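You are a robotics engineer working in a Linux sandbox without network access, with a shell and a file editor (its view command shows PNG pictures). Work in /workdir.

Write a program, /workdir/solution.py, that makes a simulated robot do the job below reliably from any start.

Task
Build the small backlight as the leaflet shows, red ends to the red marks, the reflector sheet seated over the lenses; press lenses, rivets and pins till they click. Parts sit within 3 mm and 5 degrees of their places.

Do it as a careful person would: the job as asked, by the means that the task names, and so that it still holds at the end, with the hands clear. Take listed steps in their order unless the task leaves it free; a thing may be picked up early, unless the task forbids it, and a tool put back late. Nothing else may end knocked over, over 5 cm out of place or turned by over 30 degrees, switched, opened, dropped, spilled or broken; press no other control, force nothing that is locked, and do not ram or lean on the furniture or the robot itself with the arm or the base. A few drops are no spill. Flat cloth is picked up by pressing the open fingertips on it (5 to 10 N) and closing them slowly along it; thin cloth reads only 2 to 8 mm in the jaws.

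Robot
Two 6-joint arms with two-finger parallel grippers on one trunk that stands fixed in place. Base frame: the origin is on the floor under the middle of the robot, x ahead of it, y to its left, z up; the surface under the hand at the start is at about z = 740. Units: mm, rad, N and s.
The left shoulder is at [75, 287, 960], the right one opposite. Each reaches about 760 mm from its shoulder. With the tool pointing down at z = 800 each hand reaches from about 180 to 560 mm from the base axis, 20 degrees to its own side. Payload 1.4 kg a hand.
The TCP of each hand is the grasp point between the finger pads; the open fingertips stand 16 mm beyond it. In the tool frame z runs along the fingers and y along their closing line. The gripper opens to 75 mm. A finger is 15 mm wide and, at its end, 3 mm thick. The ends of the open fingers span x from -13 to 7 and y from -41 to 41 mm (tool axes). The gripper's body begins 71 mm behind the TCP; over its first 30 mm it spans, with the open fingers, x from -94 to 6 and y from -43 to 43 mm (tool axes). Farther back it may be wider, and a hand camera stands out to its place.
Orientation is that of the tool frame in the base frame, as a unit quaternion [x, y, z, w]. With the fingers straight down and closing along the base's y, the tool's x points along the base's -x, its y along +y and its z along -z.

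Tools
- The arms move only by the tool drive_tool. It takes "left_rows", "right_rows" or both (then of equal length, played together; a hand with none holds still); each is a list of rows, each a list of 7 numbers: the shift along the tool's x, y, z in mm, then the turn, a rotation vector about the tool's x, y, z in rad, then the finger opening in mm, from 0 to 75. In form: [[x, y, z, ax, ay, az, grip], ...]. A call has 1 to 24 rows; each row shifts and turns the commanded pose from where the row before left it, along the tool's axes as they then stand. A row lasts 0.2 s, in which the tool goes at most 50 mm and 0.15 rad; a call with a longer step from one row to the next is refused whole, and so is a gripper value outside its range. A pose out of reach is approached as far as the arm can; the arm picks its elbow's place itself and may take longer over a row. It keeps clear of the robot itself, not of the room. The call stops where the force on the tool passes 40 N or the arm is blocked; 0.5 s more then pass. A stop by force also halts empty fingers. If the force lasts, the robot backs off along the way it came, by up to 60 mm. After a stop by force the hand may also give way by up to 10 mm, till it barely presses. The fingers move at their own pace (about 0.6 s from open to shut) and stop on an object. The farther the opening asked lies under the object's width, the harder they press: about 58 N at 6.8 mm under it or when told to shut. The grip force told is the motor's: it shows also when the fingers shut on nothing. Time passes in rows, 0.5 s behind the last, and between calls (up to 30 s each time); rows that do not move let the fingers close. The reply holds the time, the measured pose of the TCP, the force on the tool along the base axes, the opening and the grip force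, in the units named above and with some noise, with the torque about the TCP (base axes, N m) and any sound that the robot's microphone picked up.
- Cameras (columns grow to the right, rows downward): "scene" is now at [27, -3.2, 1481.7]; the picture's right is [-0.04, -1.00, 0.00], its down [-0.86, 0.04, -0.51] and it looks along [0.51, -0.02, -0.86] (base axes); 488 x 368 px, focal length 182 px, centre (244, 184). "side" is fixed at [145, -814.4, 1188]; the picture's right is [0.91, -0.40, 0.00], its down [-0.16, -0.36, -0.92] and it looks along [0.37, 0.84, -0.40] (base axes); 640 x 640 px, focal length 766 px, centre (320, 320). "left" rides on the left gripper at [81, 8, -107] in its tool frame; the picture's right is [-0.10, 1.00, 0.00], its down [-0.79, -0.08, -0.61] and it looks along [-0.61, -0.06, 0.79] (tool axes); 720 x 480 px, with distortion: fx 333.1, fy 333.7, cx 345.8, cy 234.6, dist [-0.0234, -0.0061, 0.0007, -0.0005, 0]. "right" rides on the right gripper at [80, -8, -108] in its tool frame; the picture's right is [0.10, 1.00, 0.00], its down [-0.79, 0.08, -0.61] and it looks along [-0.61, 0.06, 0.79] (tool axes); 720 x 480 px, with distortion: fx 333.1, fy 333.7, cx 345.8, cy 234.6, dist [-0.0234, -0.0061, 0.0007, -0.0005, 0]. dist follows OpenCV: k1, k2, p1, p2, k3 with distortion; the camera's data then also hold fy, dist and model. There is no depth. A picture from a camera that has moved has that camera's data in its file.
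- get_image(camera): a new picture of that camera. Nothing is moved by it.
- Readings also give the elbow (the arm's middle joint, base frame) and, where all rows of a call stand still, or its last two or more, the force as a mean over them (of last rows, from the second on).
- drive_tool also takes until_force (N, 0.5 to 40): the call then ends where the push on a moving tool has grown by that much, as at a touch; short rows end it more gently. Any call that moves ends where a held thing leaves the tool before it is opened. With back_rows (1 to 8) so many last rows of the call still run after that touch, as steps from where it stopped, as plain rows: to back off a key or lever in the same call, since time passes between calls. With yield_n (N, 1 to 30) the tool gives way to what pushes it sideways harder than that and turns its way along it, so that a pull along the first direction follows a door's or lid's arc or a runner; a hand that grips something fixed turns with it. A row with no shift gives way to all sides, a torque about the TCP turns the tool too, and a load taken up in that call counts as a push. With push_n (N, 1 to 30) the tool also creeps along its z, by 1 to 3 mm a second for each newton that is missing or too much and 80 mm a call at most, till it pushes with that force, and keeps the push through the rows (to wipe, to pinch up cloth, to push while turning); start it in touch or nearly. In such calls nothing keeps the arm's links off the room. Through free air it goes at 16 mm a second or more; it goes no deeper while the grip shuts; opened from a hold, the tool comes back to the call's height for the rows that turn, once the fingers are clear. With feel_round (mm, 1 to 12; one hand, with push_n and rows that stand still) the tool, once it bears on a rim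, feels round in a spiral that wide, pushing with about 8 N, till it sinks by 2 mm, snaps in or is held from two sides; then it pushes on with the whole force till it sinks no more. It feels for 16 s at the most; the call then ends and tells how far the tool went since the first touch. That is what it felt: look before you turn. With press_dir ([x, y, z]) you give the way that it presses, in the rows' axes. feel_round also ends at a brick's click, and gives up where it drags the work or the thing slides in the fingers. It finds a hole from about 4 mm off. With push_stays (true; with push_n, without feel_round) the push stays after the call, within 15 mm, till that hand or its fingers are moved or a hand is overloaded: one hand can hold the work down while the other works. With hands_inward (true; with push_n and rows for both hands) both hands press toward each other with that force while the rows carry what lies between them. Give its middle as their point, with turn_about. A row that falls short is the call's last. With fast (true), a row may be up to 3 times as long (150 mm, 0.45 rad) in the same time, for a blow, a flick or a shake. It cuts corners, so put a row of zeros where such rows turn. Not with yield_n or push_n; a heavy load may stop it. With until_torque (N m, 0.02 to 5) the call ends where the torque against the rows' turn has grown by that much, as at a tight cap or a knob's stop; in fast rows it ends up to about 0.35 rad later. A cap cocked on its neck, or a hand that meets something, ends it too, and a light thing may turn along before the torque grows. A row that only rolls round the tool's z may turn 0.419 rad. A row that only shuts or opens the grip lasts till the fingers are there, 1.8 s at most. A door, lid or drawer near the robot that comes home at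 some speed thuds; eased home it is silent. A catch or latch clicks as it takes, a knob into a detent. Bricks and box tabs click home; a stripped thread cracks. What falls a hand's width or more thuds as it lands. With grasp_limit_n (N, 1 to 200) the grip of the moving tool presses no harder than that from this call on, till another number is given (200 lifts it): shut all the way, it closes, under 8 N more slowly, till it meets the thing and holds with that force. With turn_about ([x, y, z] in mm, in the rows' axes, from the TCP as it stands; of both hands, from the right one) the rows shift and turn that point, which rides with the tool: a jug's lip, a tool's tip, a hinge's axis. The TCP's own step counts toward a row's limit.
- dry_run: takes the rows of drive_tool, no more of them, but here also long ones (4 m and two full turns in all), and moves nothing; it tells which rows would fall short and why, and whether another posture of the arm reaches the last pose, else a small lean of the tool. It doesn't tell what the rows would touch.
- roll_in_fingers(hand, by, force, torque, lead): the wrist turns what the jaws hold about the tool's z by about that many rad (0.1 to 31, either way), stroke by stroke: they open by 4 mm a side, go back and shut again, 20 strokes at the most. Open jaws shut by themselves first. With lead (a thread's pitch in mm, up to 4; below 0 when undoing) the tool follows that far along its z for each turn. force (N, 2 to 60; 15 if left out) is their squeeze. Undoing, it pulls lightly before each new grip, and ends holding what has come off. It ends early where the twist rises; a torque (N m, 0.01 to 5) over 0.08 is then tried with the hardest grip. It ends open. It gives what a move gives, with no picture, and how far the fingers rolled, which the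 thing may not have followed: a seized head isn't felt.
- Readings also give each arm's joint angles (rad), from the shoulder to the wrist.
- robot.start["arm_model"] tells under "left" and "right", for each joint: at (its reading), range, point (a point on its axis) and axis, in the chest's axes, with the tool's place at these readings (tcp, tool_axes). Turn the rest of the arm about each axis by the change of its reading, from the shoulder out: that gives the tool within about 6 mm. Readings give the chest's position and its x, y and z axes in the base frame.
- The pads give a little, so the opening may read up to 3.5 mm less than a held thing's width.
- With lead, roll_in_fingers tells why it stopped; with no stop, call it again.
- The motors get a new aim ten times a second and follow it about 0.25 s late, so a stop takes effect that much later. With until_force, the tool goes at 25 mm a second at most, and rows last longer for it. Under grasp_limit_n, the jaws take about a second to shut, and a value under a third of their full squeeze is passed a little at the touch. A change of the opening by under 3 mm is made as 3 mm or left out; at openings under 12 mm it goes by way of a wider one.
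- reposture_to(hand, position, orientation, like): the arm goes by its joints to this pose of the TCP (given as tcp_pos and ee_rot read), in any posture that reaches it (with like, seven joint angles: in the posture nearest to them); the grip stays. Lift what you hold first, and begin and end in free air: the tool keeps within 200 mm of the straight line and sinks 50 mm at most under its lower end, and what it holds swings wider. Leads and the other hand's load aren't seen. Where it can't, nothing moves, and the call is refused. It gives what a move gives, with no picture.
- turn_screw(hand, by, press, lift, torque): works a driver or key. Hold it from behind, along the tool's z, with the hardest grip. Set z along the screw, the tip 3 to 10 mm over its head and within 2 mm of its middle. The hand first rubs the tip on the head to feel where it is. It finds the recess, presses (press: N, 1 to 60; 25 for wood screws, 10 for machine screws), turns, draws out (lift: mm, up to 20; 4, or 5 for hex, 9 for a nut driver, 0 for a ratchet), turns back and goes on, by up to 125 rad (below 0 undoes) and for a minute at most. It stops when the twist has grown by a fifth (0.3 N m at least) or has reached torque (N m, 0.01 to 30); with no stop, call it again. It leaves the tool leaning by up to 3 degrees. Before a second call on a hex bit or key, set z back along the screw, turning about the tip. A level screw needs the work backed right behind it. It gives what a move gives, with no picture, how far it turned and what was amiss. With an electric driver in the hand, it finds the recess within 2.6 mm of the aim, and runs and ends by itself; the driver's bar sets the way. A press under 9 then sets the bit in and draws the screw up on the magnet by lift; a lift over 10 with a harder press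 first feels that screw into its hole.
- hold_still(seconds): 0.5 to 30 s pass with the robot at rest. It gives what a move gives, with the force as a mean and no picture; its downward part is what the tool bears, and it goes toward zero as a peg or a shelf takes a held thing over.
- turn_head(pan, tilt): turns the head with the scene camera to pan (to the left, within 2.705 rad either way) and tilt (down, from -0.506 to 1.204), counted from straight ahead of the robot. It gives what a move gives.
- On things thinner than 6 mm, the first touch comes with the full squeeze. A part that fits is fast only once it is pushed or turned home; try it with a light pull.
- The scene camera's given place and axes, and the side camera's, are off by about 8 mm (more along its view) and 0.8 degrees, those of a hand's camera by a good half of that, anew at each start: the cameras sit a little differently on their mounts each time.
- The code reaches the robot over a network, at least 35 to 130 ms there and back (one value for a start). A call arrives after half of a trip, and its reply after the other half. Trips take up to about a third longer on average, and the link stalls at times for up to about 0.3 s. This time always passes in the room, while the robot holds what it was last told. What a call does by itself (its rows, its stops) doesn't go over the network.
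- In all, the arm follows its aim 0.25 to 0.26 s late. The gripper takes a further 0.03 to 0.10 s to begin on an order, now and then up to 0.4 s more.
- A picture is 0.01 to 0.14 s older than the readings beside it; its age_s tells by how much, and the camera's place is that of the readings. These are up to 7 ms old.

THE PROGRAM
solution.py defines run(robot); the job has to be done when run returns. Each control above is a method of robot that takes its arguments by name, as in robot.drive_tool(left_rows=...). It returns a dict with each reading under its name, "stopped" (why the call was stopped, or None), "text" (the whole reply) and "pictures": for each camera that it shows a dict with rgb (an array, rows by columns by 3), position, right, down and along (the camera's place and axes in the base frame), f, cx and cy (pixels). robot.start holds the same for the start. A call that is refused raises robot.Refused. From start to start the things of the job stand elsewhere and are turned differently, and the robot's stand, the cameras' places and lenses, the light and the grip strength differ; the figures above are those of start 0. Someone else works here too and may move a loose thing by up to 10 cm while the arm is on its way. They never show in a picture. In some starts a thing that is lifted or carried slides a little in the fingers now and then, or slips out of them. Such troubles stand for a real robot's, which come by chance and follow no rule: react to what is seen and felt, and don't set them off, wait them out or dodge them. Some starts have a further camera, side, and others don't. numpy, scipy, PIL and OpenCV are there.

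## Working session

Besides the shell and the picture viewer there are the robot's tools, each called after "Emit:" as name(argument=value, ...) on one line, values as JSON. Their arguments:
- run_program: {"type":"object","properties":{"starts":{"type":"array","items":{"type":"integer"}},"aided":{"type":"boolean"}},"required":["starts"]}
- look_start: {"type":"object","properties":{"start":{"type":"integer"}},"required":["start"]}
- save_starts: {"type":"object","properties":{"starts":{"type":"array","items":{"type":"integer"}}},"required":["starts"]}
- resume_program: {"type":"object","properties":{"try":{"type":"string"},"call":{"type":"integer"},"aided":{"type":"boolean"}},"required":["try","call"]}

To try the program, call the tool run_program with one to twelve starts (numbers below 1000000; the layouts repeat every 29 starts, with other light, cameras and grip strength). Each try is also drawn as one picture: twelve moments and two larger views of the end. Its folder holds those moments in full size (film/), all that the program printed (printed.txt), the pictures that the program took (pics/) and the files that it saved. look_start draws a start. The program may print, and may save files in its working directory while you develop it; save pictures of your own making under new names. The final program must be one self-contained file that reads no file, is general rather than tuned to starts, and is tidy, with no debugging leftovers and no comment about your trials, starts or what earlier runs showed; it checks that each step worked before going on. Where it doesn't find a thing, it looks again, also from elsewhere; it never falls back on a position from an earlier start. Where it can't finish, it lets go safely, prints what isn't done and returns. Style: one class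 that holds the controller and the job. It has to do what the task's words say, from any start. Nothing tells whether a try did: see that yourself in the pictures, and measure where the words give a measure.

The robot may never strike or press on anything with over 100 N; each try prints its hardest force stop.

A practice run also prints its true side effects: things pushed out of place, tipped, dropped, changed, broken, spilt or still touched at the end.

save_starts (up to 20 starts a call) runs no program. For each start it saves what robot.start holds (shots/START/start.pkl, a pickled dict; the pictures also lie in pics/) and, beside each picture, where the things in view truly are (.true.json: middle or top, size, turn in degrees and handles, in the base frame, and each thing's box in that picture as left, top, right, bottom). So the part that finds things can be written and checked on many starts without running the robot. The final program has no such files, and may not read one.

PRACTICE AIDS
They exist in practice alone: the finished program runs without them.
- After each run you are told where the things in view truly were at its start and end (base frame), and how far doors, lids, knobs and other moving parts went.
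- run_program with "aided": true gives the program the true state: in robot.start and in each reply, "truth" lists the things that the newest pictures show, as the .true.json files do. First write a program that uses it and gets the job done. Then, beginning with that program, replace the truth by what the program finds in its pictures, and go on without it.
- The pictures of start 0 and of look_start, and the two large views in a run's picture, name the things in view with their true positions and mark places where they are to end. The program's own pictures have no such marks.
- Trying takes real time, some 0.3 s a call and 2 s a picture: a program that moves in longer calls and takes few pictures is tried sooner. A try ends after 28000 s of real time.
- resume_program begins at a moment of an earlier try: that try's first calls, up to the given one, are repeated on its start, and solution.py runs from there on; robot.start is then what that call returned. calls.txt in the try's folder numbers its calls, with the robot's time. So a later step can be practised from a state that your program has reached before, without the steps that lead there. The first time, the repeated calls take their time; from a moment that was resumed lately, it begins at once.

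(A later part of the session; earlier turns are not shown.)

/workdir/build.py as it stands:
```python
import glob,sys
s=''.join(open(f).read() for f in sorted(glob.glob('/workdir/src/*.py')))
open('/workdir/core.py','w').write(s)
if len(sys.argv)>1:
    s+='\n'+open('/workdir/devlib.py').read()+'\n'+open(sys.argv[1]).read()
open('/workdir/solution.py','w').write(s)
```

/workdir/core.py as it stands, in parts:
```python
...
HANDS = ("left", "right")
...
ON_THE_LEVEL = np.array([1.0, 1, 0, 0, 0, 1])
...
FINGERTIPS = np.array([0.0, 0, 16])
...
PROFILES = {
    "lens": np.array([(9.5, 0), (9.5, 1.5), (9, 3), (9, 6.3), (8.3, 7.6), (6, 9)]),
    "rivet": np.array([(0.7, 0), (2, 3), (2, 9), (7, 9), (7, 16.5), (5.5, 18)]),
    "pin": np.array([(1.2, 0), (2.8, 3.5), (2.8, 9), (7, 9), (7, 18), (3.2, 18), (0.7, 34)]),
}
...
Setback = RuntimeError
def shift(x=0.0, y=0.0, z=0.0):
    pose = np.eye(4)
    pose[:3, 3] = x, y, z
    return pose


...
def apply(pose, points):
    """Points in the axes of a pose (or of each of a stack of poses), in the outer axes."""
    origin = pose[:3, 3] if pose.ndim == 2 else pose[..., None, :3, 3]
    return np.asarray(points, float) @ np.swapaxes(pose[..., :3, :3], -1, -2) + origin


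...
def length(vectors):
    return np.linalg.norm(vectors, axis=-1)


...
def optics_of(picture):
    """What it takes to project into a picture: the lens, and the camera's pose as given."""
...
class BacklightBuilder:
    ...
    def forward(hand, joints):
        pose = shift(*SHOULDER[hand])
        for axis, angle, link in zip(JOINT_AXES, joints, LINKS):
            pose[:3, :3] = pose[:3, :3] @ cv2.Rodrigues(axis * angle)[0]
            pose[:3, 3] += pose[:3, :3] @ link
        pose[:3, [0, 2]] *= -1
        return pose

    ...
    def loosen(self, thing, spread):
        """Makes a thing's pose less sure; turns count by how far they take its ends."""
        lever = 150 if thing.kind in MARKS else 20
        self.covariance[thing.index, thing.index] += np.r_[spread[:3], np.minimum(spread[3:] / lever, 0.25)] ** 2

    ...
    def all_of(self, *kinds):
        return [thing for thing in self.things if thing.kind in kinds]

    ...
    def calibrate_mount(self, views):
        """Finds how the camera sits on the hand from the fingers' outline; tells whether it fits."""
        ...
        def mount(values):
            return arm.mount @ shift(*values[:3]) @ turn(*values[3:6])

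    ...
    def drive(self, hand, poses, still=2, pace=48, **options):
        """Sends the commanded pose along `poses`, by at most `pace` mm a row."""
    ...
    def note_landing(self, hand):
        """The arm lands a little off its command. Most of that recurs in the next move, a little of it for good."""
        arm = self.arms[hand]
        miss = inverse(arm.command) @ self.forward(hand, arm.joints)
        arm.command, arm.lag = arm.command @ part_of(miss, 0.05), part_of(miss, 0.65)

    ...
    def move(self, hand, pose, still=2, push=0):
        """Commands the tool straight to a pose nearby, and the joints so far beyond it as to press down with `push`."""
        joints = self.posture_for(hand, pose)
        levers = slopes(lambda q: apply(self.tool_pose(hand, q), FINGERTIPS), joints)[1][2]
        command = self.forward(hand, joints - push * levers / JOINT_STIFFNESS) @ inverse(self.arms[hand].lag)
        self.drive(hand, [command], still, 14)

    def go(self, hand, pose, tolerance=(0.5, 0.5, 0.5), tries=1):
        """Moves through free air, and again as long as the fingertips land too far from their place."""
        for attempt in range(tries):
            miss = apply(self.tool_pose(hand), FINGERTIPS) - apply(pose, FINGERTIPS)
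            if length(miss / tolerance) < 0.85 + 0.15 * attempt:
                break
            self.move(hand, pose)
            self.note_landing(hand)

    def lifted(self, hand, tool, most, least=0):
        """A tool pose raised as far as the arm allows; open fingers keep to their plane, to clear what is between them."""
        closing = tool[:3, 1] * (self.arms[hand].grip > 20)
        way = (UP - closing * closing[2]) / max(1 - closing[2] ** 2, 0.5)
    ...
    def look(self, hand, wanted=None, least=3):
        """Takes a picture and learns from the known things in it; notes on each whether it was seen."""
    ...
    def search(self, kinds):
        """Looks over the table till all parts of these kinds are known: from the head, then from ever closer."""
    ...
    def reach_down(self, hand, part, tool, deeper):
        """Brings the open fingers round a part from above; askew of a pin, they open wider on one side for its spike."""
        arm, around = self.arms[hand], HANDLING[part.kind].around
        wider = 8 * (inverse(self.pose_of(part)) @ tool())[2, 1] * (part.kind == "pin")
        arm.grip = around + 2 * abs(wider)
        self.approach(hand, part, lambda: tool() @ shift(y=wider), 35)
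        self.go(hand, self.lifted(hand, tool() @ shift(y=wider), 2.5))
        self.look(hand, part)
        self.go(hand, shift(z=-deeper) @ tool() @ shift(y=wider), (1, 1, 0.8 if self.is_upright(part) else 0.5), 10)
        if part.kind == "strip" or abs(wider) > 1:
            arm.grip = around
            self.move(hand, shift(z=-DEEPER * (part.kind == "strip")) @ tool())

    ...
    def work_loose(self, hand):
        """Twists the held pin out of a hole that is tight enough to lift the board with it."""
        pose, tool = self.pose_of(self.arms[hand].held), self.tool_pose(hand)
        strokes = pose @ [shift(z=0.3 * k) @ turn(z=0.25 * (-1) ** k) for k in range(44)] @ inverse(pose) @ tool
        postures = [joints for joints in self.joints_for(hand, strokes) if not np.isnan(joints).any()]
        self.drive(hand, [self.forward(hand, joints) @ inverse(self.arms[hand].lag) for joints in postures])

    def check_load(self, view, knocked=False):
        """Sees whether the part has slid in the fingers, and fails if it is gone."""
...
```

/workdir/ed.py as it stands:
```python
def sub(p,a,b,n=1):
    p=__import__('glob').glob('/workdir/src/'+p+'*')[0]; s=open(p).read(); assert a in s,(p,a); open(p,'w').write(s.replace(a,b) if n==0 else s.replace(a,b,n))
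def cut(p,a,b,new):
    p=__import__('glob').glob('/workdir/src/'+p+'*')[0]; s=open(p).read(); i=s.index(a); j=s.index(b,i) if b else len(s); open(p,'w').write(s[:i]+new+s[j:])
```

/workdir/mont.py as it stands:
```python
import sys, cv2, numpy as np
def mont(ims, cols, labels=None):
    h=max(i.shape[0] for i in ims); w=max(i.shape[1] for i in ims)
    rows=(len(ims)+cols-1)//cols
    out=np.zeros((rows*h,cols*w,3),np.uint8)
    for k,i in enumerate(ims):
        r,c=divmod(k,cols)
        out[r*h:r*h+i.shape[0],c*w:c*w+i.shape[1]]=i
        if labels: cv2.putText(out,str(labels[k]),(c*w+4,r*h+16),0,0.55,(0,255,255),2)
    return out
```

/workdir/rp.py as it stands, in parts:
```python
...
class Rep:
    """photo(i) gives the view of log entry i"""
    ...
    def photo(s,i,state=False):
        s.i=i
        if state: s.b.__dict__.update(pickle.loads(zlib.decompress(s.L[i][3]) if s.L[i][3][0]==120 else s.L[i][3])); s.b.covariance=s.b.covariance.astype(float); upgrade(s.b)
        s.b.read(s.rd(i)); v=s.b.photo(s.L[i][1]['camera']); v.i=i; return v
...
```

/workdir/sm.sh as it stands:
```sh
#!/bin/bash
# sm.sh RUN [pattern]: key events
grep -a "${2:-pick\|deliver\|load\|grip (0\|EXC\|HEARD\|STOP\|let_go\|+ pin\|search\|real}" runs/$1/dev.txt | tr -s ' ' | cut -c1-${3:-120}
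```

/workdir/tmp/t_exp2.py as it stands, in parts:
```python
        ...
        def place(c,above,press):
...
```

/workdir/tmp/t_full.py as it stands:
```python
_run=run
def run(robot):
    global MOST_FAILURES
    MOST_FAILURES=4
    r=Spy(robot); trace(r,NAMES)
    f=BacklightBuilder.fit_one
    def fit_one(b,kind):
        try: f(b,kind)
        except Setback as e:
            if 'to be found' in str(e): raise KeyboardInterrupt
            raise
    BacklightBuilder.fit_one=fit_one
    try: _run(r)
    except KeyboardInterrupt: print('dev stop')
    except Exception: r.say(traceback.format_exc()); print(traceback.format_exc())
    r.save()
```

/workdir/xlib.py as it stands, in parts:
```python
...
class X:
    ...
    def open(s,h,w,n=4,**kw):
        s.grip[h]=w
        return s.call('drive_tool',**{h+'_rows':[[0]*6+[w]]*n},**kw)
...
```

```bash
cd /workdir; ./sm.sh 051_start345 "work_loose\|wedged\|EXC\|HEARD\|load\|pick\|real\|let_go" 150; grep -a -A14 "work_loose" runs/051_start345/dev.txt | tr -s ' ' | cut -c1-170; grep -a -A14 "pat_down" runs/051_start328/dev.txt | tr -s ' ' | cut -c1-150; cat > tmp/a60.py <<'E'
import sys
from rp import *
for run in sys.argv[1:]:
    R=Rep(run); b=R.b
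    m0={h:b.arms[h].mount.copy() for h in HANDS}
    for h in HANDS:
        v0=optics_of(R.start['pictures'][h]); v0.hand=h; v0.opening=R.start[h+'_width']
        idx=[i for i in R.pics if R.L[i][1]['camera']==h][:5]
        vs=[R.photo(i) for i in idx]
        out=[]
        for views in [[v0]]+[[v] for v in vs]+[[v0]+vs]:
            b.arms[h].mount=m0[h]; ok=b.calibrate_mount(views)
            out.append(apply(inverse(b.arms[h].mount),FINGERTIPS) if ok else np.full(3,np.nan))
        out=np.array(out)
        print(run,h,'start-all',(out[0]-out[-1]).round(2),'| singles',*[(o-out[-1]).round(1) for o in out[1:-1]])
E
PYTHONPATH=.:$PYTHONPATH timeout 300 python3 tmp/a60.py 050_start344 050_start345 050_start319 050_start321 050_start340 050_start332
```

```text
[73 201s] wedged 1
[73 201s] pick right pin#29[ 517.8 -288.1 743. ]y-0t0 cost0.6 lean24 -> (-69.0, 0.0, 3.5)
[79 214s] work_loose right
[92 259s] load w 12.2 [ 0.27 0.01 0.65 -0.08 0.15 0.03] pin#29:55/0.43/d0.7
[94 261s] load w 12.2 [-0.07 -0.05 1.19 0.41 0.2 -0.21] pin#29:45/0.42/d0.7
[102 272s] HEARD snap
[104 273s] let_go right [-69. 0. 3.5] pan#9[493.6 115.7 740. ]y79t0
[106 275s] real 434 cpu 64
[79 214s] work_loose right
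[88 255s] mv [ 524.5 -289.4 809.6] miss [ 3.4 0. -1. ] F [ 0.82 -0.12 -1.84] w 12.2
[89 255s] look right board#11:6/0.84/d2.7 rivet#22:59/1.67/d1.4 pin#26:69/1.00/d1.1 pin#28:63/0.58/d2.3
[90 255s] deliver right pin#29[ 527.1 -287.7 795.6]y-12t0 cost0.3 lean24 -> (-69.0, 0.0, 3.5)
[92 259s] look right ('pan', True) pan#9:10/0.22/d1.1
[92 259s] load w 12.2 [ 0.27 0.01 0.65 -0.08 0.15 0.03] pin#29:55/0.43/d0.7
[93 261s] mv [482. 49.5 771.4] miss [ 0.5 -0.9 0.6] F [-0.47 -0.76 1.23] w 12.2
[94 261s] look right pan#9:7/0.20/d1.9
[94 261s] load w 12.2 [-0.07 -0.05 1.19 0.41 0.2 -0.21] pin#29:45/0.42/d0.7
[94 261s] press_home right 
[95 262s] mv [481.6 49.2 769.7] miss [ 0.9 -1.1 -1.7] F [ 1.33 0.96 -0.14] w 12.2
[96 263s] mv [481.6 49.2 769.7] miss [ 1.2 -0.2 -0.9] F [ 2.95 2.27 -0.41] w 12.2
[97 265s] mv [481.6 49.2 769.7] miss [ 1.3 0.3 -0.2] F [ 1.26 0.77 -1.21] w 12.2
[98 266s] mv [481.6 49.2 765.7] miss [1. 0.3 1.2] F [-1.23 -1.42 0.98] w 12.2
[99 267s] mv [481.6 49.2 765.7] miss [ 0.9 -0.4 0.6] F [0.55 0.48 0.83] w 12.2
[86 202s] pat_down sheet#10[416.9 174.5 751. ]y98t0 4
[90 212s] look right pan#9:5/0.20/d0.3 sheet#10:20/0.28/d0.7
[91 215s] mv [431.5 81.4 755.8] miss [-0.3 -0.5 1.6] F [0.65 0.86 0.97] w 20.4
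[92 216s] mv [431.5 81.4 755.8] miss [-0.6 -0.2 0.1] F [-1.79 -1.75 1.28] w 20.4
[93 217s] mv [431.9 80.9 754.8] miss [0.3 0.3 0.2] F [-2.74 -2.62 5.39] w 20.4
[94 219s] mv [432.1 81.2 790. ] miss [ 0.5 1.1 -2.3] F [-0.06 -0.03 -1.99] w 20.4
[94 219s] check_seat sheet#10[416.5 174.9 751. ]y98t0
[94 219s] inspect sheet#10[416.5 174.9 751. ]y98t0
[98 229s] look left ('sheet', True) pan#9:12/0.18/d1.2 lens#20:59/0.24/d0.2 sheet#10:25/0.17/d0.6
[98 229s] pat_down sheet#10[416.9 174.3 751. ]y98t0 10
[102 239s] look right pan#9:5/0.11/d0.3 sheet#10:18/0.26/d0.8
[103 241s] mv [432. 81.7 755.8] miss [ 0.4 -0.8 1.2] F [-0.01 0.3 0.96] w 20.4
[104 242s] mv [432. 81.7 755.8] miss [-0.1 0.1 0.1] F [-0.13 -0.27 1.37] w 20.4
[105 243s] mv [432. 80.8 754.8] miss [-0.6 0.3 -1.4] F [-2.79 -2.9 9.55] w 20.4
[106 245s] mv [431.4 81.1 788.4] miss [ 0.1 0.1 -0.9] F [-0.34 -0.52 -1.71] w 20.4
[106 245s] check_seat sheet#10[417. 175.2 751. ]y98t0
[106 245s] inspect sheet#10[417. 175.2 751. ]y98t0
[110 255s] look left ('sheet', True) pan#9:12/0.19/d0.4 lens#20:59/0.28/d0.2 sheet#10:25/0.20/d1.2
[110 255s] real 366 cpu 65
050_start344 left start-all [ 0.06  0.1  -0.04] | singles [ 0.  -0.2  1. ] [0.  0.  1.1] [ 0.   0.  -0.1] [0.  0.  0.2] [0.  0.  0.7]
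050_start344 right start-all [ 0.01 -0.08  0.1 ] | singles [ 0.1 -0.1 -0.6] [ 0.   0.1 -1. ] [ 0.  -0.1 -0.6] [ 0.  -0.  -0.7] [ 0.1 -0.1 -0.7]
050_start345 left start-all [-0.01  0.02 -0.03] | singles [-0.   0.1 -0.3] [0. 0. 0.] [ 0.  -0.  -0.2] [ 0. -0. -0.] [0.  0.  0.2]
050_start345 right start-all [ 0.02 -0.1   0.11] | singles [ 0.  -0.1 -0.9] [ 0.  -0.1 -1.1] [ 0.  -0.1 -0.7] [ 0.  -0.1 -0.9] [ 0.  -0.1 -1. ]
050_start319 left start-all [ 0.07  0.24 -0.16] | singles [-0.  -0.1  0.6] [-0.  -0.   0.1] [ 0.  -0.   0.1] [ 0.  -0.   0.1] [ 0.  -0.   0.3]
050_start319 right start-all [ 0.01 -0.14  0.12] | singles [-0.  -0.  -0.5] [-0.1 -0.  -0.6] [-0.  -0.1 -0.3] [-0.1  0.  -0.5] [-0.  -0.1 -0.4]
050_start321 left start-all [0.02 0.01 0.03] | singles [-0.  -0.  -0.2] [ 0. -0. -0.] [-0.  -0.  -0.2] [-0.  -0.1  0.3] [-0.   0.  -0.3]
050_start321 right start-all [0.01 0.04 0.04] | singles [ 0.   0.  -0.1] [ 0.  -0.2  0.7] [0.  0.  0.1] [ 0.   0.  -0.2] [ 0. -0. -0.]
050_start340 left start-all [ 0.    0.02 -0.04] | singles [-0.  -0.1  0.1] [-0.  -0.   0.1] [-0.  -0.  -0.3] [-0. -0. -0.] [-0.  0.  0.]
050_start340 right start-all [ 0.04 -0.04  0.01] | singles [-0.   0.  -0.4] [-0.   0.1 -0.3] [-0.1  0.  -0.3] [-0.  -0.   0.3] [-0.  -0.1  0.3]
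050_start332 left start-all [ 0.    0.05 -0.05] | singles [ 0.  -0.  -0.1] [ 0. -0. -0.] [-0.  -0.  -0.5] [-0.  -0.1 -0.1] [ 0.  -0.   0.2]
050_start332 right start-all [ 0.05 -0.04  0.02] | singles [-0.  -0.1 -0.9] [-0.  -0.1 -0.9] [-0.  -0.1 -0.8] [ 0.  -0.  -1.1] [ 0.  -0.  -1.1]
```

```bash
cd /workdir && cat > tmp/e61.py <<'E'
from ed import *
sub('60','''        self.drive(hand, [self.forward(hand, joints) @ inverse(self.arms[hand].lag) for joints in postures])
''','''        self.drive(hand, [self.forward(hand, joints) @ inverse(self.arms[hand].lag) for joints in postures])
        self.loosen(self.all_of("board")[0], 3 * ON_THE_LEVEL)
''')
sub('60','''        self.look(hand, part)
        self.go(hand, shift(z=-deeper)''','''        self.look(hand, part)
        if part.kind in PROFILES and not part.seen and self.failures < 2:
            part.examined = False
            raise Setback(f"the {part.kind} does not lie as it seemed to")
        self.go(hand, shift(z=-deeper)''')
sub('40','''        """Moves through free air, and again as long as the fingertips land too far from their place."""''',
 '''        """Moves through free air, and again as long as the fingertips land too far from their place and meet nothing."""''')
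sub('40','''            self.move(hand, pose)
            self.note_landing(hand)

    def lifted''','''            self.move(hand, pose)
            if length(self.arms[hand].force) > 24:
                break
            self.note_landing(hand)

    def lifted''')
E
PYTHONPATH=. python3 tmp/e61.py && python3 - <<'E'
import glob,re,numpy as np
from collections import Counter
C=Counter(); N=0
for f in sorted(glob.glob('/workdir/runs/046_*/dev.txt')+glob.glob('/workdir/runs/050_*/dev.txt')):
    ph=None
    for l in open(f,errors='ignore'):
        m=re.search(r'\] +(pick|deliver|press_home|let_go|withdraw) ?(\w*) ?(\w*)',l)
        if m: ph=(m.group(1),m.group(3))
        m=re.search(r'mv .* F \[([^\]]*)\]',l)
        if m and ph and ph[0]!='press_home':
            N+=1
            if np.linalg.norm([float(x) for x in m.group(1).split()])>24: C[f.split('/')[3],ph]+=1
print(N,C)
E
python3 build.py tmp/t_full.py && rm -rf src_052 && cp -r src src_052 && python3 -c "import solution"
```

```text
4435 Counter({('050_start344', ('pick', 'rivet')): 13, ('046_start317', ('pick', 'strip')): 10, ('050_start319', ('deliver', 'strip')): 1, ('050_start328', ('pick', 'strip')): 1})
```

Emit:
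run_program(starts=[373,374,357,361,349,351,354,356,358,360,363,372], aided=true)

```text
start 373: the program ran to its end; ended at 1194 s after 704 calls; force stops 0; side effects: none; picture: runs/052_start373/film.png
truly, at the start (base frame, mm): small backlight pan middle [463.0, 146.0, 759.0], turned -96.0 degrees; short backlight strip middle [455.0, -123.0, 765.0], turned 0.0 degrees; short backlight strip middle [455.0, -173.0, 765.0], turned 0.0 degrees; small reflector sheet middle [455.0, 531.0, 753.0], turned -31.0 degrees; clip-on lens middle [310.0, -230.0, 765.0], turned -90.0 degrees; clip-on lens middle [352.0, -230.0, 765.0], turned -90.0 degrees; clip-on lens middle [394.0, -230.0, 765.0], turned -90.0 degrees; clip-on lens middle [436.0, -230.0, 765.0], turned -90.0 degrees; clip-on lens middle [310.0, -280.0, 765.0], turned -90.0 degrees; clip-on lens middle [352.0, -280.0, 765.0], turned -90.0 degrees; clip-on lens middle [394.0, -280.0, 765.0], turned -90.0 degrees; clip-on lens middle [436.0, -280.0, 765.0], turned -90.0 degrees; push rivet middle [772.0, -183.0, 749.0], turned -41.0 degrees; push rivet middle [677.0, -257.0, 749.0], turned 91.0 degrees; push rivet middle [620.0, -337.0, 749.0], turned 51.0 degrees; push rivet middle [432.0, -78.0, 749.0], turned 48.0 degrees
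truly, at the end (base frame, mm): small backlight pan middle [463.0, 145.0, 759.0], turned -96.0 degrees; short backlight strip middle [497.0, 140.0, 751.0], turned -96.0 degrees; short backlight strip middle [429.0, 147.0, 751.0], turned -96.0 degrees; small reflector sheet middle [462.0, 144.0, 764.0], turned -95.0 degrees; clip-on lens middle [493.0, 105.0, 755.0], turned -45.0 degrees; clip-on lens middle [500.0, 175.0, 755.0], turned -44.0 degrees; clip-on lens middle [507.0, 243.0, 755.0], turned -45.0 degrees; clip-on lens middle [486.0, 38.0, 755.0], turned -56.0 degrees; clip-on lens middle [432.0, 182.0, 755.0], turned -34.0 degrees; clip-on lens middle [439.0, 249.0, 755.0], turned -45.0 degrees; clip-on lens middle [425.0, 112.0, 755.0], turned -45.0 degrees; clip-on lens middle [418.0, 44.0, 755.0], turned -47.0 degrees; push rivet middle [411.0, 219.0, 753.0], turned -11.0 degrees; push rivet middle [397.0, 80.0, 753.0], turned 165.0 degrees; push rivet middle [528.0, 208.0, 753.0], turned 130.0 degrees; push rivet middle [515.0, 69.0, 753.0], turned 75.0 degrees
Setback: stopped in row 5 (left hand): the held thing left the tool; the commanded pose is now the measured one
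The backlight is built.

start 374: the program ran to its end; ended at 1170 s after 686 calls; force stops 0; side effects: none; picture: runs/052_start374/film.png
truly, at the start (base frame, mm): small backlight pan middle [493.0, 115.0, 759.0], turned 79.0 degrees; short backlight strip middle [454.0, -181.0, 765.0], turned 0.0 degrees; short backlight strip middle [453.0, -231.0, 765.0], turned 0.0 degrees; small reflector sheet middle [518.0, 521.0, 753.0], turned 12.0 degrees; clip-on lens middle [308.0, -287.0, 765.0], turned -90.0 degrees; clip-on lens middle [350.0, -287.0, 765.0], turned -90.0 degrees; clip-on lens middle [392.0, -287.0, 765.0], turned -90.0 degrees; clip-on lens middle [434.0, -288.0, 765.0], turned -90.0 degrees; clip-on lens middle [308.0, -337.0, 765.0], turned -90.0 degrees; clip-on lens middle [350.0, -337.0, 765.0], turned -90.0 degrees; clip-on lens middle [392.0, -337.0, 765.0], turned -90.0 degrees; clip-on lens middle [434.0, -338.0, 765.0], turned -90.0 degrees; push rivet middle [377.0, -452.0, 749.0], turned 157.0 degrees; push rivet middle [293.0, -30.0, 749.0], turned 4.0 degrees; push rivet middle [752.0, -277.0, 749.0], turned 48.0 degrees; push rivet middle [690.0, -252.0, 749.0], turned 96.0 degrees
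truly, at the end (base frame, mm): small backlight pan middle [493.0, 115.0, 759.0], turned 79.0 degrees; short backlight strip middle [527.0, 110.0, 751.0], turned 79.0 degrees; short backlight strip middle [460.0, 123.0, 751.0], turned 79.0 degrees; small reflector sheet middle [492.0, 116.0, 764.0], turned -101.0 degrees; clip-on lens middle [534.0, 144.0, 755.0], turned -20.0 degrees; clip-on lens middle [547.0, 211.0, 755.0], turned -30.0 degrees; clip-on lens middle [453.0, 88.0, 755.0], turned -51.0 degrees; clip-on lens middle [520.0, 76.0, 755.0], turned -40.0 degrees; clip-on lens middle [480.0, 224.0, 755.0], turned 40.0 degrees; clip-on lens middle [467.0, 157.0, 755.0], turned -9.0 degrees; clip-on lens middle [440.0, 22.0, 755.0], turned -40.0 degrees; clip-on lens middle [507.0, 9.0, 755.0], turned -42.0 degrees; push rivet middle [565.0, 174.0, 753.0], turned -86.0 degrees; push rivet middle [538.0, 36.0, 753.0], turned 21.0 degrees; push rivet middle [449.0, 196.0, 753.0], turned 136.0 degrees; push rivet middle [422.0, 59.0, 753.0], turned 176.0 degrees
The backlight is built.

start 357: the program ran to its end; ended at 1191 s after 729 calls; force stops 0; side effects: none; picture: runs/052_start357/film.png
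truly, at the start (base frame, mm): small backlight pan middle [416.0, 176.0, 759.0], turned -82.0 degrees; short backlight strip middle [405.0, -73.0, 765.0], turned 0.0 degrees; short backlight strip middle [405.0, -123.0, 765.0], turned 0.0 degrees; small reflector sheet middle [423.0, 571.0, 753.0], turned 151.0 degrees; clip-on lens middle [260.0, -180.0, 765.0], turned -90.0 degrees; clip-on lens middle [302.0, -180.0, 765.0], turned -90.0 degrees; clip-on lens middle [344.0, -180.0, 765.0], turned -90.0 degrees; clip-on lens middle [386.0, -180.0, 765.0], turned -90.0 degrees; clip-on lens middle [260.0, -230.0, 765.0], turned -90.0 degrees; clip-on lens middle [302.0, -230.0, 765.0], turned -90.0 degrees; clip-on lens middle [344.0, -230.0, 765.0], turned -90.0 degrees; clip-on lens middle [386.0, -230.0, 765.0], turned -90.0 degrees; push rivet middle [635.0, -111.0, 749.0], turned -166.0 degrees; push rivet middle [419.0, -301.0, 749.0], turned -59.0 degrees; push rivet middle [616.0, -72.0, 749.0], turned 76.0 degrees; push rivet middle [470.0, -364.0, 749.0], turned 9.0 degrees
truly, at the end (base frame, mm): small backlight pan middle [416.0, 176.0, 759.0], turned -82.0 degrees; short backlight strip middle [450.0, 180.0, 751.0], turned -82.0 degrees; short backlight strip middle [382.0, 170.0, 751.0], turned -82.0 degrees; small reflector sheet middle [415.0, 176.0, 764.0], turned 98.0 degrees; clip-on lens middle [464.0, 78.0, 755.0], turned -52.0 degrees; clip-on lens middle [455.0, 145.0, 755.0], turned -52.0 degrees; clip-on lens middle [436.0, 282.0, 755.0], turned -31.0 degrees; clip-on lens middle [396.0, 68.0, 755.0], turned -62.0 degrees; clip-on lens middle [445.0, 215.0, 755.0], turned -31.0 degrees; clip-on lens middle [377.0, 205.0, 755.0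], turned -22.0 degrees; clip-on lens middle [368.0, 272.0, 755.0], turned -3.0 degrees; clip-on lens middle [387.0, 135.0, 755.0], turned -51.0 degrees; push rivet middle [465.0, 252.0, 753.0], turned -140.0 degrees; push rivet middle [348.0, 236.0, 753.0], turned -118.0 degrees; push rivet middle [484.0, 113.0, 753.0], turned 102.0 degrees; push rivet middle [367.0, 97.0, 753.0], turned 14.0 degrees
Setback: the rivet is not where it was
The backlight is built.

start 361: the program ran to its end; ended at 1017 s after 593 calls; force stops 0; side effects: none; picture: runs/052_start361/film.png
truly, at the start (base frame, mm): small backlight pan middle [442.0, 201.0, 759.0], turned 90.0 degrees; short backlight strip middle [505.0, -123.0, 765.0], turned 0.0 degrees; short backlight strip middle [505.0, -173.0, 765.0], turned 0.0 degrees; small reflector sheet middle [495.0, 532.0, 753.0], turned -1.0 degrees; clip-on lens middle [360.0, -230.0, 765.0], turned -90.0 degrees; clip-on lens middle [402.0, -230.0, 765.0], turned -90.0 degrees; clip-on lens middle [444.0, -230.0, 765.0], turned -90.0 degrees; clip-on lens middle [486.0, -230.0, 765.0], turned -90.0 degrees; clip-on lens middle [360.0, -280.0, 765.0], turned -90.0 degrees; clip-on lens middle [402.0, -280.0, 765.0], turned -90.0 degrees; clip-on lens middle [444.0, -280.0, 765.0], turned -90.0 degrees; clip-on lens middle [486.0, -280.0, 765.0], turned -90.0 degrees; push rivet middle [437.0, -30.0, 749.0], turned -35.0 degrees; push rivet middle [604.0, 81.0, 749.0], turned 172.0 degrees; push rivet middle [646.0, -63.0, 749.0], turned -88.0 degrees; push rivet middle [394.0, -33.0, 749.0], turned -103.0 degrees
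truly, at the end (base frame, mm): small backlight pan middle [442.0, 201.0, 759.0], turned 90.0 degrees; short backlight strip middle [476.0, 202.0, 751.0], turned 90.0 degrees; short backlight strip middle [408.0, 203.0, 751.0], turned 90.0 degrees; small reflector sheet middle [440.0, 203.0, 764.0], turned -90.0 degrees; clip-on lens middle [476.0, 167.0, 755.0], turned -40.0 degrees; clip-on lens middle [476.0, 237.0, 755.0], turned -21.0 degrees; clip-on lens middle [408.0, 168.0, 755.0], turned -61.0 degrees; clip-on lens middle [476.0, 99.0, 755.0], turned -41.0 degrees; clip-on lens middle [476.0, 305.0, 755.0], turned -20.0 degrees; clip-on lens middle [407.0, 306.0, 755.0], turned 41.0 degrees; clip-on lens middle [408.0, 238.0, 755.0], turned -80.0 degrees; clip-on lens middle [408.0, 100.0, 755.0], turned -49.0 degrees; push rivet middle [501.0, 273.0, 753.0], turned 4.0 degrees; push rivet middle [383.0, 132.0, 753.0], turned 152.0 degrees; push rivet middle [383.0, 272.0, 753.0], turned -37.0 degrees; push rivet middle [501.0, 133.0, 753.0], turned -88.0 degrees
Setback: the pin has slipped
Setback: no hand can bring a pin to its place
Setback: no hand can bring a pin to its place
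Setback: no hand can bring a pin to its place
Setback: no hand can bring a pin to its place
Stopped because no hand can bring a pin to its place. Not fitted: 2 x pin

start 349: the program ran to its end; ended at 1012 s after 655 calls; force stops 0; side effects: none; picture: runs/052_start349/film.png
truly, at the start (base frame, mm): small backlight pan middle [468.0, 233.0, 759.0], turned -89.0 degrees; short backlight strip middle [447.0, 4.0, 765.0], turned 0.0 degrees; short backlight strip middle [447.0, -46.0, 765.0], turned 0.0 degrees; small reflector sheet middle [466.0, 597.0, 753.0], turned -170.0 degrees; clip-on lens middle [302.0, -103.0, 765.0], turned -90.0 degrees; clip-on lens middle [344.0, -103.0, 765.0], turned -90.0 degrees; clip-on lens middle [386.0, -103.0, 765.0], turned -90.0 degrees; clip-on lens middle [428.0, -103.0, 765.0], turned -90.0 degrees; clip-on lens middle [302.0, -153.0, 765.0], turned -90.0 degrees; clip-on lens middle [344.0, -153.0, 765.0], turned -90.0 degrees; clip-on lens middle [386.0, -153.0, 765.0], turned -90.0 degrees; clip-on lens middle [428.0, -153.0, 765.0], turned -90.0 degrees; push rivet middle [650.0, 83.0, 749.0], turned -95.0 degrees; push rivet middle [616.0, -313.0, 749.0], turned 56.0 degrees; push rivet middle [607.0, 245.0, 749.0], turned -161.0 degrees; push rivet middle [640.0, 146.0, 749.0], turned 34.0 degrees
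truly, at the end (base frame, mm): small backlight pan middle [468.0, 233.0, 759.0], turned -89.0 degrees; short backlight strip middle [502.0, 232.0, 751.0], turned -89.0 degrees; short backlight strip middle [434.0, 230.0, 751.0], turned -89.0 degrees; small reflector sheet middle [468.0, 231.0, 764.0], turned 91.0 degrees; clip-on lens middle [504.0, 129.0, 755.0], turned -49.0 degrees; clip-on lens middle [503.0, 197.0, 755.0], turned -48.0 degrees; clip-on lens middle [500.0, 335.0, 755.0], turned -39.0 degrees; clip-on lens middle [435.0, 195.0, 755.0], turned -59.0 degrees; clip-on lens middle [501.0, 267.0, 755.0], turned -38.0 degrees; clip-on lens middle [436.0, 127.0, 755.0], turned -58.0 degrees; clip-on lens middle [433.0, 265.0, 755.0], turned -28.0 degrees; clip-on lens middle [432.0, 333.0, 755.0], turned -38.0 degrees; push rivet middle [407.0, 300.0, 753.0], turned -125.0 degrees; push rivet middle [410.0, 160.0, 753.0], turned 106.0 degrees; push rivet middle [525.0, 302.0, 753.0], turned -120.0 degrees; push rivet middle [528.0, 162.0, 753.0], turned 32.0 degrees
The backlight is built.

start 351: the program ran to its end; ended at 1440 s after 799 calls; force stops 0; side effects: none; picture: runs/052_start351/film.png
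truly, at the start (base frame, mm): small backlight pan middle [522.0, 128.0, 759.0], turned -91.0 degrees; short backlight strip middle [505.0, -123.0, 765.0], turned 0.0 degrees; short backlight strip middle [505.0, -173.0, 765.0], turned 0.0 degrees; small reflector sheet middle [504.0, 531.0, 753.0], turned 128.0 degrees; clip-on lens middle [360.0, -230.0, 765.0], turned -90.0 degrees; clip-on lens middle [402.0, -230.0, 765.0], turned -90.0 degrees; clip-on lens middle [444.0, -230.0, 765.0], turned -90.0 degrees; clip-on lens middle [486.0, -230.0, 765.0], turned -90.0 degrees; clip-on lens middle [360.0, -280.0, 765.0], turned -90.0 degrees; clip-on lens middle [402.0, -280.0, 765.0], turned -90.0 degrees; clip-on lens middle [444.0, -280.0, 765.0], turned -90.0 degrees; clip-on lens middle [486.0, -280.0, 765.0], turned -90.0 degrees; push rivet middle [630.0, -363.0, 749.0], turned -46.0 degrees; push rivet middle [354.0, -14.0, 749.0], turned -8.0 degrees; push rivet middle [705.0, -311.0, 749.0], turned -113.0 degrees; push rivet middle [724.0, 181.0, 749.0], turned 165.0 degrees
truly, at the end (base frame, mm): small backlight pan middle [522.0, 128.0, 759.0], turned -91.0 degrees; short backlight strip middle [557.0, 126.0, 751.0], turned -91.0 degrees; short backlight strip middle [489.0, 128.0, 751.0], turned -91.0 degrees; small reflector sheet middle [524.0, 128.0, 764.0], turned 89.0 degrees; clip-on lens middle [556.0, 91.0, 755.0], turned -41.0 degrees; clip-on lens middle [557.0, 161.0, 755.0], turned -41.0 degrees; clip-on lens middle [559.0, 229.0, 755.0], turned 9.0 degrees; clip-on lens middle [554.0, 23.0, 755.0], turned -62.0 degrees; clip-on lens middle [491.0, 231.0, 755.0], turned -30.0 degrees; clip-on lens middle [489.0, 163.0, 755.0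], turned -32.0 degrees; clip-on lens middle [488.0, 93.0, 755.0], turned -51.0 degrees; clip-on lens middle [486.0, 25.0, 755.0], turned -48.0 degrees; push rivet middle [583.0, 196.0, 753.0], turned 23.0 degrees; push rivet middle [580.0, 56.0, 753.0], turned 21.0 degrees; push rivet middle [462.0, 58.0, 753.0], turned -112.0 degrees; push rivet middle [465.0, 198.0, 753.0], turned -174.0 degrees
Setback: the rivet does not lie as it seemed to
Setback: the rivet does not lie as it seemed to
Setback: the rivet does not lie as it seemed to
Setback: the rivet does not lie as it seemed to
The backlight is built.

start 354: the program ran to its end; ended at 1152 s after 708 calls; force stops 0; side effects: none; picture: runs/052_start354/film.png
truly, at the start (base frame, mm): small backlight pan middle [481.0, 178.0, 759.0], turned -94.0 degrees; short backlight strip middle [455.0, -123.0, 765.0], turned 0.0 degrees; short backlight strip middle [455.0, -173.0, 765.0], turned 0.0 degrees; small reflector sheet middle [517.0, 552.0, 753.0], turned 24.0 degrees; clip-on lens middle [310.0, -230.0, 765.0], turned -90.0 degrees; clip-on lens middle [352.0, -230.0, 765.0], turned -90.0 degrees; clip-on lens middle [394.0, -230.0, 765.0], turned -90.0 degrees; clip-on lens middle [436.0, -230.0, 765.0], turned -90.0 degrees; clip-on lens middle [310.0, -280.0, 765.0], turned -90.0 degrees; clip-on lens middle [352.0, -280.0, 765.0], turned -90.0 degrees; clip-on lens middle [394.0, -280.0, 765.0], turned -90.0 degrees; clip-on lens middle [436.0, -280.0, 765.0], turned -90.0 degrees; push rivet middle [425.0, -62.0, 749.0], turned 3.0 degrees; push rivet middle [481.0, -279.0, 752.0], turned -92.0 degrees; push rivet middle [701.0, -360.0, 749.0], turned -60.0 degrees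; push rivet middle [631.0, -73.0, 749.0], turned -76.0 degrees
truly, at the end (base frame, mm): small backlight pan middle [482.0, 178.0, 759.0], turned -94.0 degrees; short backlight strip middle [515.0, 174.0, 751.0], turned -94.0 degrees; short backlight strip middle [447.0, 178.0, 751.0], turned -94.0 degrees; small reflector sheet middle [481.0, 177.0, 764.0], turned -94.0 degrees; clip-on lens middle [509.0, 71.0, 755.0], turned -42.0 degrees; clip-on lens middle [513.0, 139.0, 755.0], turned -44.0 degrees; clip-on lens middle [517.0, 209.0, 755.0], turned -44.0 degrees; clip-on lens middle [441.0, 75.0, 755.0], turned -65.0 degrees; clip-on lens middle [522.0, 277.0, 755.0], turned -23.0 degrees; clip-on lens middle [449.0, 213.0, 755.0], turned -33.0 degrees; clip-on lens middle [454.0, 281.0, 755.0], turned -63.0 degrees; clip-on lens middle [445.0, 143.0, 755.0], turned -65.0 degrees; push rivet middle [536.0, 103.0, 753.0], turned 28.0 degrees; push rivet middle [418.0, 110.0, 753.0], turned -65.0 degrees; push rivet middle [427.0, 250.0, 753.0], turned 24.0 degrees; push rivet middle [545.0, 242.0, 753.0], turned -32.0 degrees
The backlight is built.

start 356: the program ran to its end; ended at 1043 s after 643 calls; force stops 0; side effects: none; picture: runs/052_start356/film.png
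truly, at the start (base frame, mm): small backlight pan middle [442.0, 243.0, 759.0], turned -87.0 degrees; short backlight strip middle [455.0, -23.0, 765.0], turned 0.0 degrees; short backlight strip middle [455.0, -73.0, 765.0], turned 0.0 degrees; small reflector sheet middle [470.0, 602.0, 753.0], turned -4.0 degrees; clip-on lens middle [310.0, -130.0, 765.0], turned -90.0 degrees; clip-on lens middle [352.0, -130.0, 765.0], turned -90.0 degrees; clip-on lens middle [394.0, -130.0, 765.0], turned -90.0 degrees; clip-on lens middle [436.0, -130.0, 765.0], turned -90.0 degrees; clip-on lens middle [310.0, -180.0, 765.0], turned -90.0 degrees; clip-on lens middle [352.0, -180.0, 765.0], turned -90.0 degrees; clip-on lens middle [394.0, -180.0, 765.0], turned -90.0 degrees; clip-on lens middle [436.0, -180.0, 765.0], turned -90.0 degrees; push rivet middle [496.0, -290.0, 749.0], turned 36.0 degrees; push rivet middle [575.0, -235.0, 749.0], turned 108.0 degrees; push rivet middle [583.0, 121.0, 749.0], turned 87.0 degrees; push rivet middle [646.0, 176.0, 749.0], turned 122.0 degrees
truly, at the end (base frame, mm): small backlight pan middle [442.0, 243.0, 759.0], turned -87.0 degrees; short backlight strip middle [476.0, 244.0, 751.0], turned -87.0 degrees; short backlight strip middle [409.0, 240.0, 751.0], turned -87.0 degrees; small reflector sheet middle [442.0, 242.0, 764.0], turned -87.0 degrees; clip-on lens middle [481.0, 141.0, 755.0], turned -47.0 degrees; clip-on lens middle [478.0, 209.0, 755.0], turned -38.0 degrees; clip-on lens middle [472.0, 347.0, 755.0], turned -38.0 degrees; clip-on lens middle [414.0, 137.0, 755.0], turned -66.0 degrees; clip-on lens middle [475.0, 279.0, 755.0], turned -27.0 degrees; clip-on lens middle [410.0, 205.0, 755.0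], turned -48.0 degrees; clip-on lens middle [407.0, 275.0, 755.0], turned -37.0 degrees; clip-on lens middle [404.0, 343.0, 755.0], turned -27.0 degrees; push rivet middle [387.0, 169.0, 753.0], turned 91.0 degrees; push rivet middle [380.0, 309.0, 753.0], turned -158.0 degrees; push rivet middle [498.0, 314.0, 753.0], turned 140.0 degrees; push rivet middle [505.0, 175.0, 753.0], turned 118.0 degrees
The backlight is built.

start 358: the program ran to its end; ended at 1088 s after 671 calls; force stops 0; side effects: none; picture: runs/052_start358/film.png
truly, at the start (base frame, mm): small backlight pan middle [506.0, 272.0, 759.0], turned -91.0 degrees; short backlight strip middle [455.0, 27.0, 765.0], turned 0.0 degrees; short backlight strip middle [455.0, -23.0, 765.0], turned 0.0 degrees; small reflector sheet middle [565.0, 639.0, 753.0], turned -157.0 degrees; clip-on lens middle [310.0, -80.0, 765.0], turned -90.0 degrees; clip-on lens middle [352.0, -80.0, 765.0], turned -90.0 degrees; clip-on lens middle [394.0, -80.0, 765.0], turned -90.0 degrees; clip-on lens middle [436.0, -80.0, 765.0], turned -90.0 degrees; clip-on lens middle [310.0, -130.0, 765.0], turned -90.0 degrees; clip-on lens middle [352.0, -130.0, 765.0], turned -90.0 degrees; clip-on lens middle [394.0, -130.0, 765.0], turned -90.0 degrees; clip-on lens middle [436.0, -130.0, 765.0], turned -90.0 degrees; push rivet middle [282.0, 132.0, 749.0], turned 93.0 degrees; push rivet middle [542.0, -203.0, 749.0], turned -134.0 degrees; push rivet middle [334.0, 133.0, 749.0], turned -172.0 degrees; push rivet middle [673.0, 129.0, 749.0], turned -52.0 degrees
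truly, at the end (base frame, mm): small backlight pan middle [506.0, 272.0, 759.0], turned -91.0 degrees; short backlight strip middle [540.0, 270.0, 751.0], turned -91.0 degrees; short backlight strip middle [473.0, 270.0, 751.0], turned -90.0 degrees; small reflector sheet middle [506.0, 270.0, 764.0], turned 89.0 degrees; clip-on lens middle [540.0, 167.0, 755.0], turned -40.0 degrees; clip-on lens middle [541.0, 373.0, 755.0], turned -31.0 degrees; clip-on lens middle [541.0, 305.0, 755.0], turned -44.0 degrees; clip-on lens middle [474.0, 373.0, 755.0], turned -40.0 degrees; clip-on lens middle [540.0, 235.0, 755.0], turned -30.0 degrees; clip-on lens middle [472.0, 167.0, 755.0], turned -60.0 degrees; clip-on lens middle [473.0, 235.0, 755.0], turned -40.0 degrees; clip-on lens middle [473.0, 305.0, 755.0], turned -40.0 degrees; push rivet middle [566.0, 340.0, 753.0], turned 145.0 degrees; push rivet middle [447.0, 201.0, 753.0], turned -83.0 degrees; push rivet middle [565.0, 200.0, 753.0], turned -149.0 degrees; push rivet middle [448.0, 341.0, 753.0], turned 27.0 degrees
Setback: the rivet does not lie as it seemed to
Setback: the rivet does not lie as it seemed to
The backlight is built.

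start 360: the program ran to its end; ended at 1063 s after 653 calls; force stops 0; side effects: none; picture: runs/052_start360/film.png
truly, at the start (base frame, mm): small backlight pan middle [492.0, 213.0, 759.0], turned -92.0 degrees; short backlight strip middle [455.0, -23.0, 765.0], turned 0.0 degrees; short backlight strip middle [455.0, -73.0, 765.0], turned 0.0 degrees; small reflector sheet middle [402.0, 609.0, 753.0], turned -85.0 degrees; clip-on lens middle [310.0, -130.0, 765.0], turned -90.0 degrees; clip-on lens middle [352.0, -130.0, 765.0], turned -90.0 degrees; clip-on lens middle [394.0, -130.0, 765.0], turned -90.0 degrees; clip-on lens middle [436.0, -130.0, 765.0], turned -90.0 degrees; clip-on lens middle [310.0, -180.0, 765.0], turned -90.0 degrees; clip-on lens middle [352.0, -180.0, 765.0], turned -90.0 degrees; clip-on lens middle [394.0, -180.0, 765.0], turned -90.0 degrees; clip-on lens middle [436.0, -180.0, 765.0], turned -90.0 degrees; push rivet middle [327.0, 112.0, 749.0], turned 20.0 degrees; push rivet middle [325.0, -260.0, 749.0], turned -3.0 degrees; push rivet middle [670.0, 54.0, 749.0], turned 63.0 degrees; push rivet middle [454.0, -242.0, 749.0], turned -167.0 degrees
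truly, at the end (base frame, mm): small backlight pan middle [492.0, 213.0, 759.0], turned -92.0 degrees; short backlight strip middle [526.0, 210.0, 751.0], turned -92.0 degrees; short backlight strip middle [458.0, 212.0, 751.0], turned -92.0 degrees; small reflector sheet middle [491.0, 212.0, 764.0], turned -92.0 degrees; clip-on lens middle [524.0, 107.0, 755.0], turned -51.0 degrees; clip-on lens middle [525.0, 175.0, 755.0], turned -52.0 degrees; clip-on lens middle [529.0, 313.0, 755.0], turned -41.0 degrees; clip-on lens middle [457.0, 177.0, 755.0], turned -40.0 degrees; clip-on lens middle [527.0, 245.0, 755.0], turned -32.0 degrees; clip-on lens middle [455.0, 109.0, 755.0], turned -53.0 degrees; clip-on lens middle [459.0, 247.0, 755.0], turned -32.0 degrees; clip-on lens middle [461.0, 315.0, 755.0], turned -31.0 degrees; push rivet middle [549.0, 140.0, 753.0], turned 27.0 degrees; push rivet middle [553.0, 280.0, 753.0], turned 86.0 degrees; push rivet middle [435.0, 283.0, 753.0], turned 19.0 degrees; push rivet middle [431.0, 143.0, 753.0], turned -139.0 degrees
Setback: the rivet does not lie as it seemed to
Setback: the rivet does not lie as it seemed to
The backlight is built.

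start 363: the program ran to its end; ended at 954 s after 528 calls; force stops 0; side effects: none; picture: runs/052_start363/film.png
truly, at the start (base frame, mm): small backlight pan middle [484.0, 127.0, 759.0], turned -90.0 degrees; short backlight strip middle [453.0, -112.0, 765.0], turned -4.0 degrees; short backlight strip middle [449.0, -162.0, 765.0], turned -4.0 degrees; small reflector sheet middle [466.0, 533.0, 753.0], turned 32.0 degrees; clip-on lens middle [301.0, -209.0, 765.0], turned -94.0 degrees; clip-on lens middle [343.0, -211.0, 765.0], turned -94.0 degrees; clip-on lens middle [385.0, -214.0, 765.0], turned -94.0 degrees; clip-on lens middle [427.0, -217.0, 765.0], turned -94.0 degrees; clip-on lens middle [297.0, -258.0, 765.0], turned -94.0 degrees; clip-on lens middle [339.0, -261.0, 765.0], turned -94.0 degrees; clip-on lens middle [381.0, -264.0, 765.0], turned -94.0 degrees; clip-on lens middle [423.0, -267.0, 765.0], turned -94.0 degrees; push rivet middle [551.0, -382.0, 749.0], turned 91.0 degrees; push rivet middle [714.0, -242.0, 749.0], turned -145.0 degrees; push rivet middle [481.0, -397.0, 749.0], turned -136.0 degrees; push rivet middle [762.0, -329.0, 749.0], turned 77.0 degrees
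truly, at the end (base frame, mm): small backlight pan middle [484.0, 127.0, 759.0], turned -90.0 degrees; short backlight strip middle [518.0, 126.0, 751.0], turned -90.0 degrees; short backlight strip middle [450.0, 126.0, 751.0], turned -90.0 degrees; small reflector sheet middle [483.0, 127.0, 764.0], turned -90.0 degrees; clip-on lens middle [518.0, 23.0, 755.0], turned -59.0 degrees; clip-on lens middle [518.0, 91.0, 755.0], turned -60.0 degrees; clip-on lens middle [518.0, 229.0, 755.0], turned -41.0 degrees; clip-on lens middle [449.0, 23.0, 755.0], turned -72.0 degrees; clip-on lens middle [518.0, 161.0, 755.0], turned -40.0 degrees; clip-on lens middle [450.0, 229.0, 755.0], turned -40.0 degrees; clip-on lens middle [450.0, 161.0, 755.0], turned -10.0 degrees; clip-on lens middle [449.0, 91.0, 755.0], turned -50.0 degrees; push rivet middle [543.0, 56.0, 753.0], turned 140.0 degrees; push rivet middle [425.0, 56.0, 753.0], turned -75.0 degrees; push rivet middle [543.0, 196.0, 753.0], turned -66.0 degrees; push rivet middle [764.0, -254.0, 749.0], turned -91.0 degrees
Setback: the rivet is not where it was
Setback: no hand can bring a rivet to its place
Setback: no hand can bring a rivet to its place
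Setback: no hand can bring a rivet to its place
Setback: no hand can bring a rivet to its place
Stopped because no hand can bring a rivet to its place. Not fitted: 1 x rivet, 4 x pin

start 372: the program ran to its end; ended at 1061 s after 678 calls; force stops 0; side effects: none; picture: runs/052_start372/film.png
truly, at the start (base frame, mm): small backlight pan middle [417.0, 236.0, 759.0], turned -87.0 degrees; short backlight strip middle [405.0, -23.0, 765.0], turned 0.0 degrees; short backlight strip middle [405.0, -73.0, 765.0], turned 0.0 degrees; small reflector sheet middle [445.0, 640.0, 753.0], turned -17.0 degrees; clip-on lens middle [260.0, -130.0, 765.0], turned -90.0 degrees; clip-on lens middle [302.0, -130.0, 765.0], turned -90.0 degrees; clip-on lens middle [344.0, -130.0, 765.0], turned -90.0 degrees; clip-on lens middle [386.0, -130.0, 765.0], turned -90.0 degrees; clip-on lens middle [260.0, -180.0, 765.0], turned -90.0 degrees; clip-on lens middle [302.0, -180.0, 765.0], turned -90.0 degrees; clip-on lens middle [344.0, -180.0, 765.0], turned -90.0 degrees; clip-on lens middle [386.0, -180.0, 765.0], turned -90.0 degrees; push rivet middle [274.0, 71.0, 749.0], turned 36.0 degrees; push rivet middle [570.0, -253.0, 749.0], turned -104.0 degrees; push rivet middle [325.0, -232.0, 749.0], turned -98.0 degrees; push rivet middle [573.0, 41.0, 749.0], turned -38.0 degrees
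truly, at the end (base frame, mm): small backlight pan middle [417.0, 236.0, 759.0], turned -87.0 degrees; short backlight strip middle [451.0, 236.0, 751.0], turned -87.0 degrees; short backlight strip middle [383.0, 233.0, 751.0], turned -87.0 degrees; small reflector sheet middle [418.0, 233.0, 764.0], turned -87.0 degrees; clip-on lens middle [457.0, 133.0, 755.0], turned -47.0 degrees; clip-on lens middle [453.0, 201.0, 755.0], turned -47.0 degrees; clip-on lens middle [449.0, 271.0, 755.0], turned -47.0 degrees; clip-on lens middle [389.0, 130.0, 755.0], turned -66.0 degrees; clip-on lens middle [446.0, 339.0, 755.0], turned -15.0 degrees; clip-on lens middle [385.0, 198.0, 755.0], turned -47.0 degrees; clip-on lens middle [382.0, 268.0, 755.0], turned -27.0 degrees; clip-on lens middle [378.0, 336.0, 755.0], turned -27.0 degrees; push rivet middle [480.0, 167.0, 753.0], turned 93.0 degrees; push rivet middle [355.0, 301.0, 753.0], turned -52.0 degrees; push rivet middle [362.0, 161.0, 753.0], turned -76.0 degrees; push rivet middle [473.0, 307.0, 753.0], turned -25.0 degrees
The backlight is built.
```

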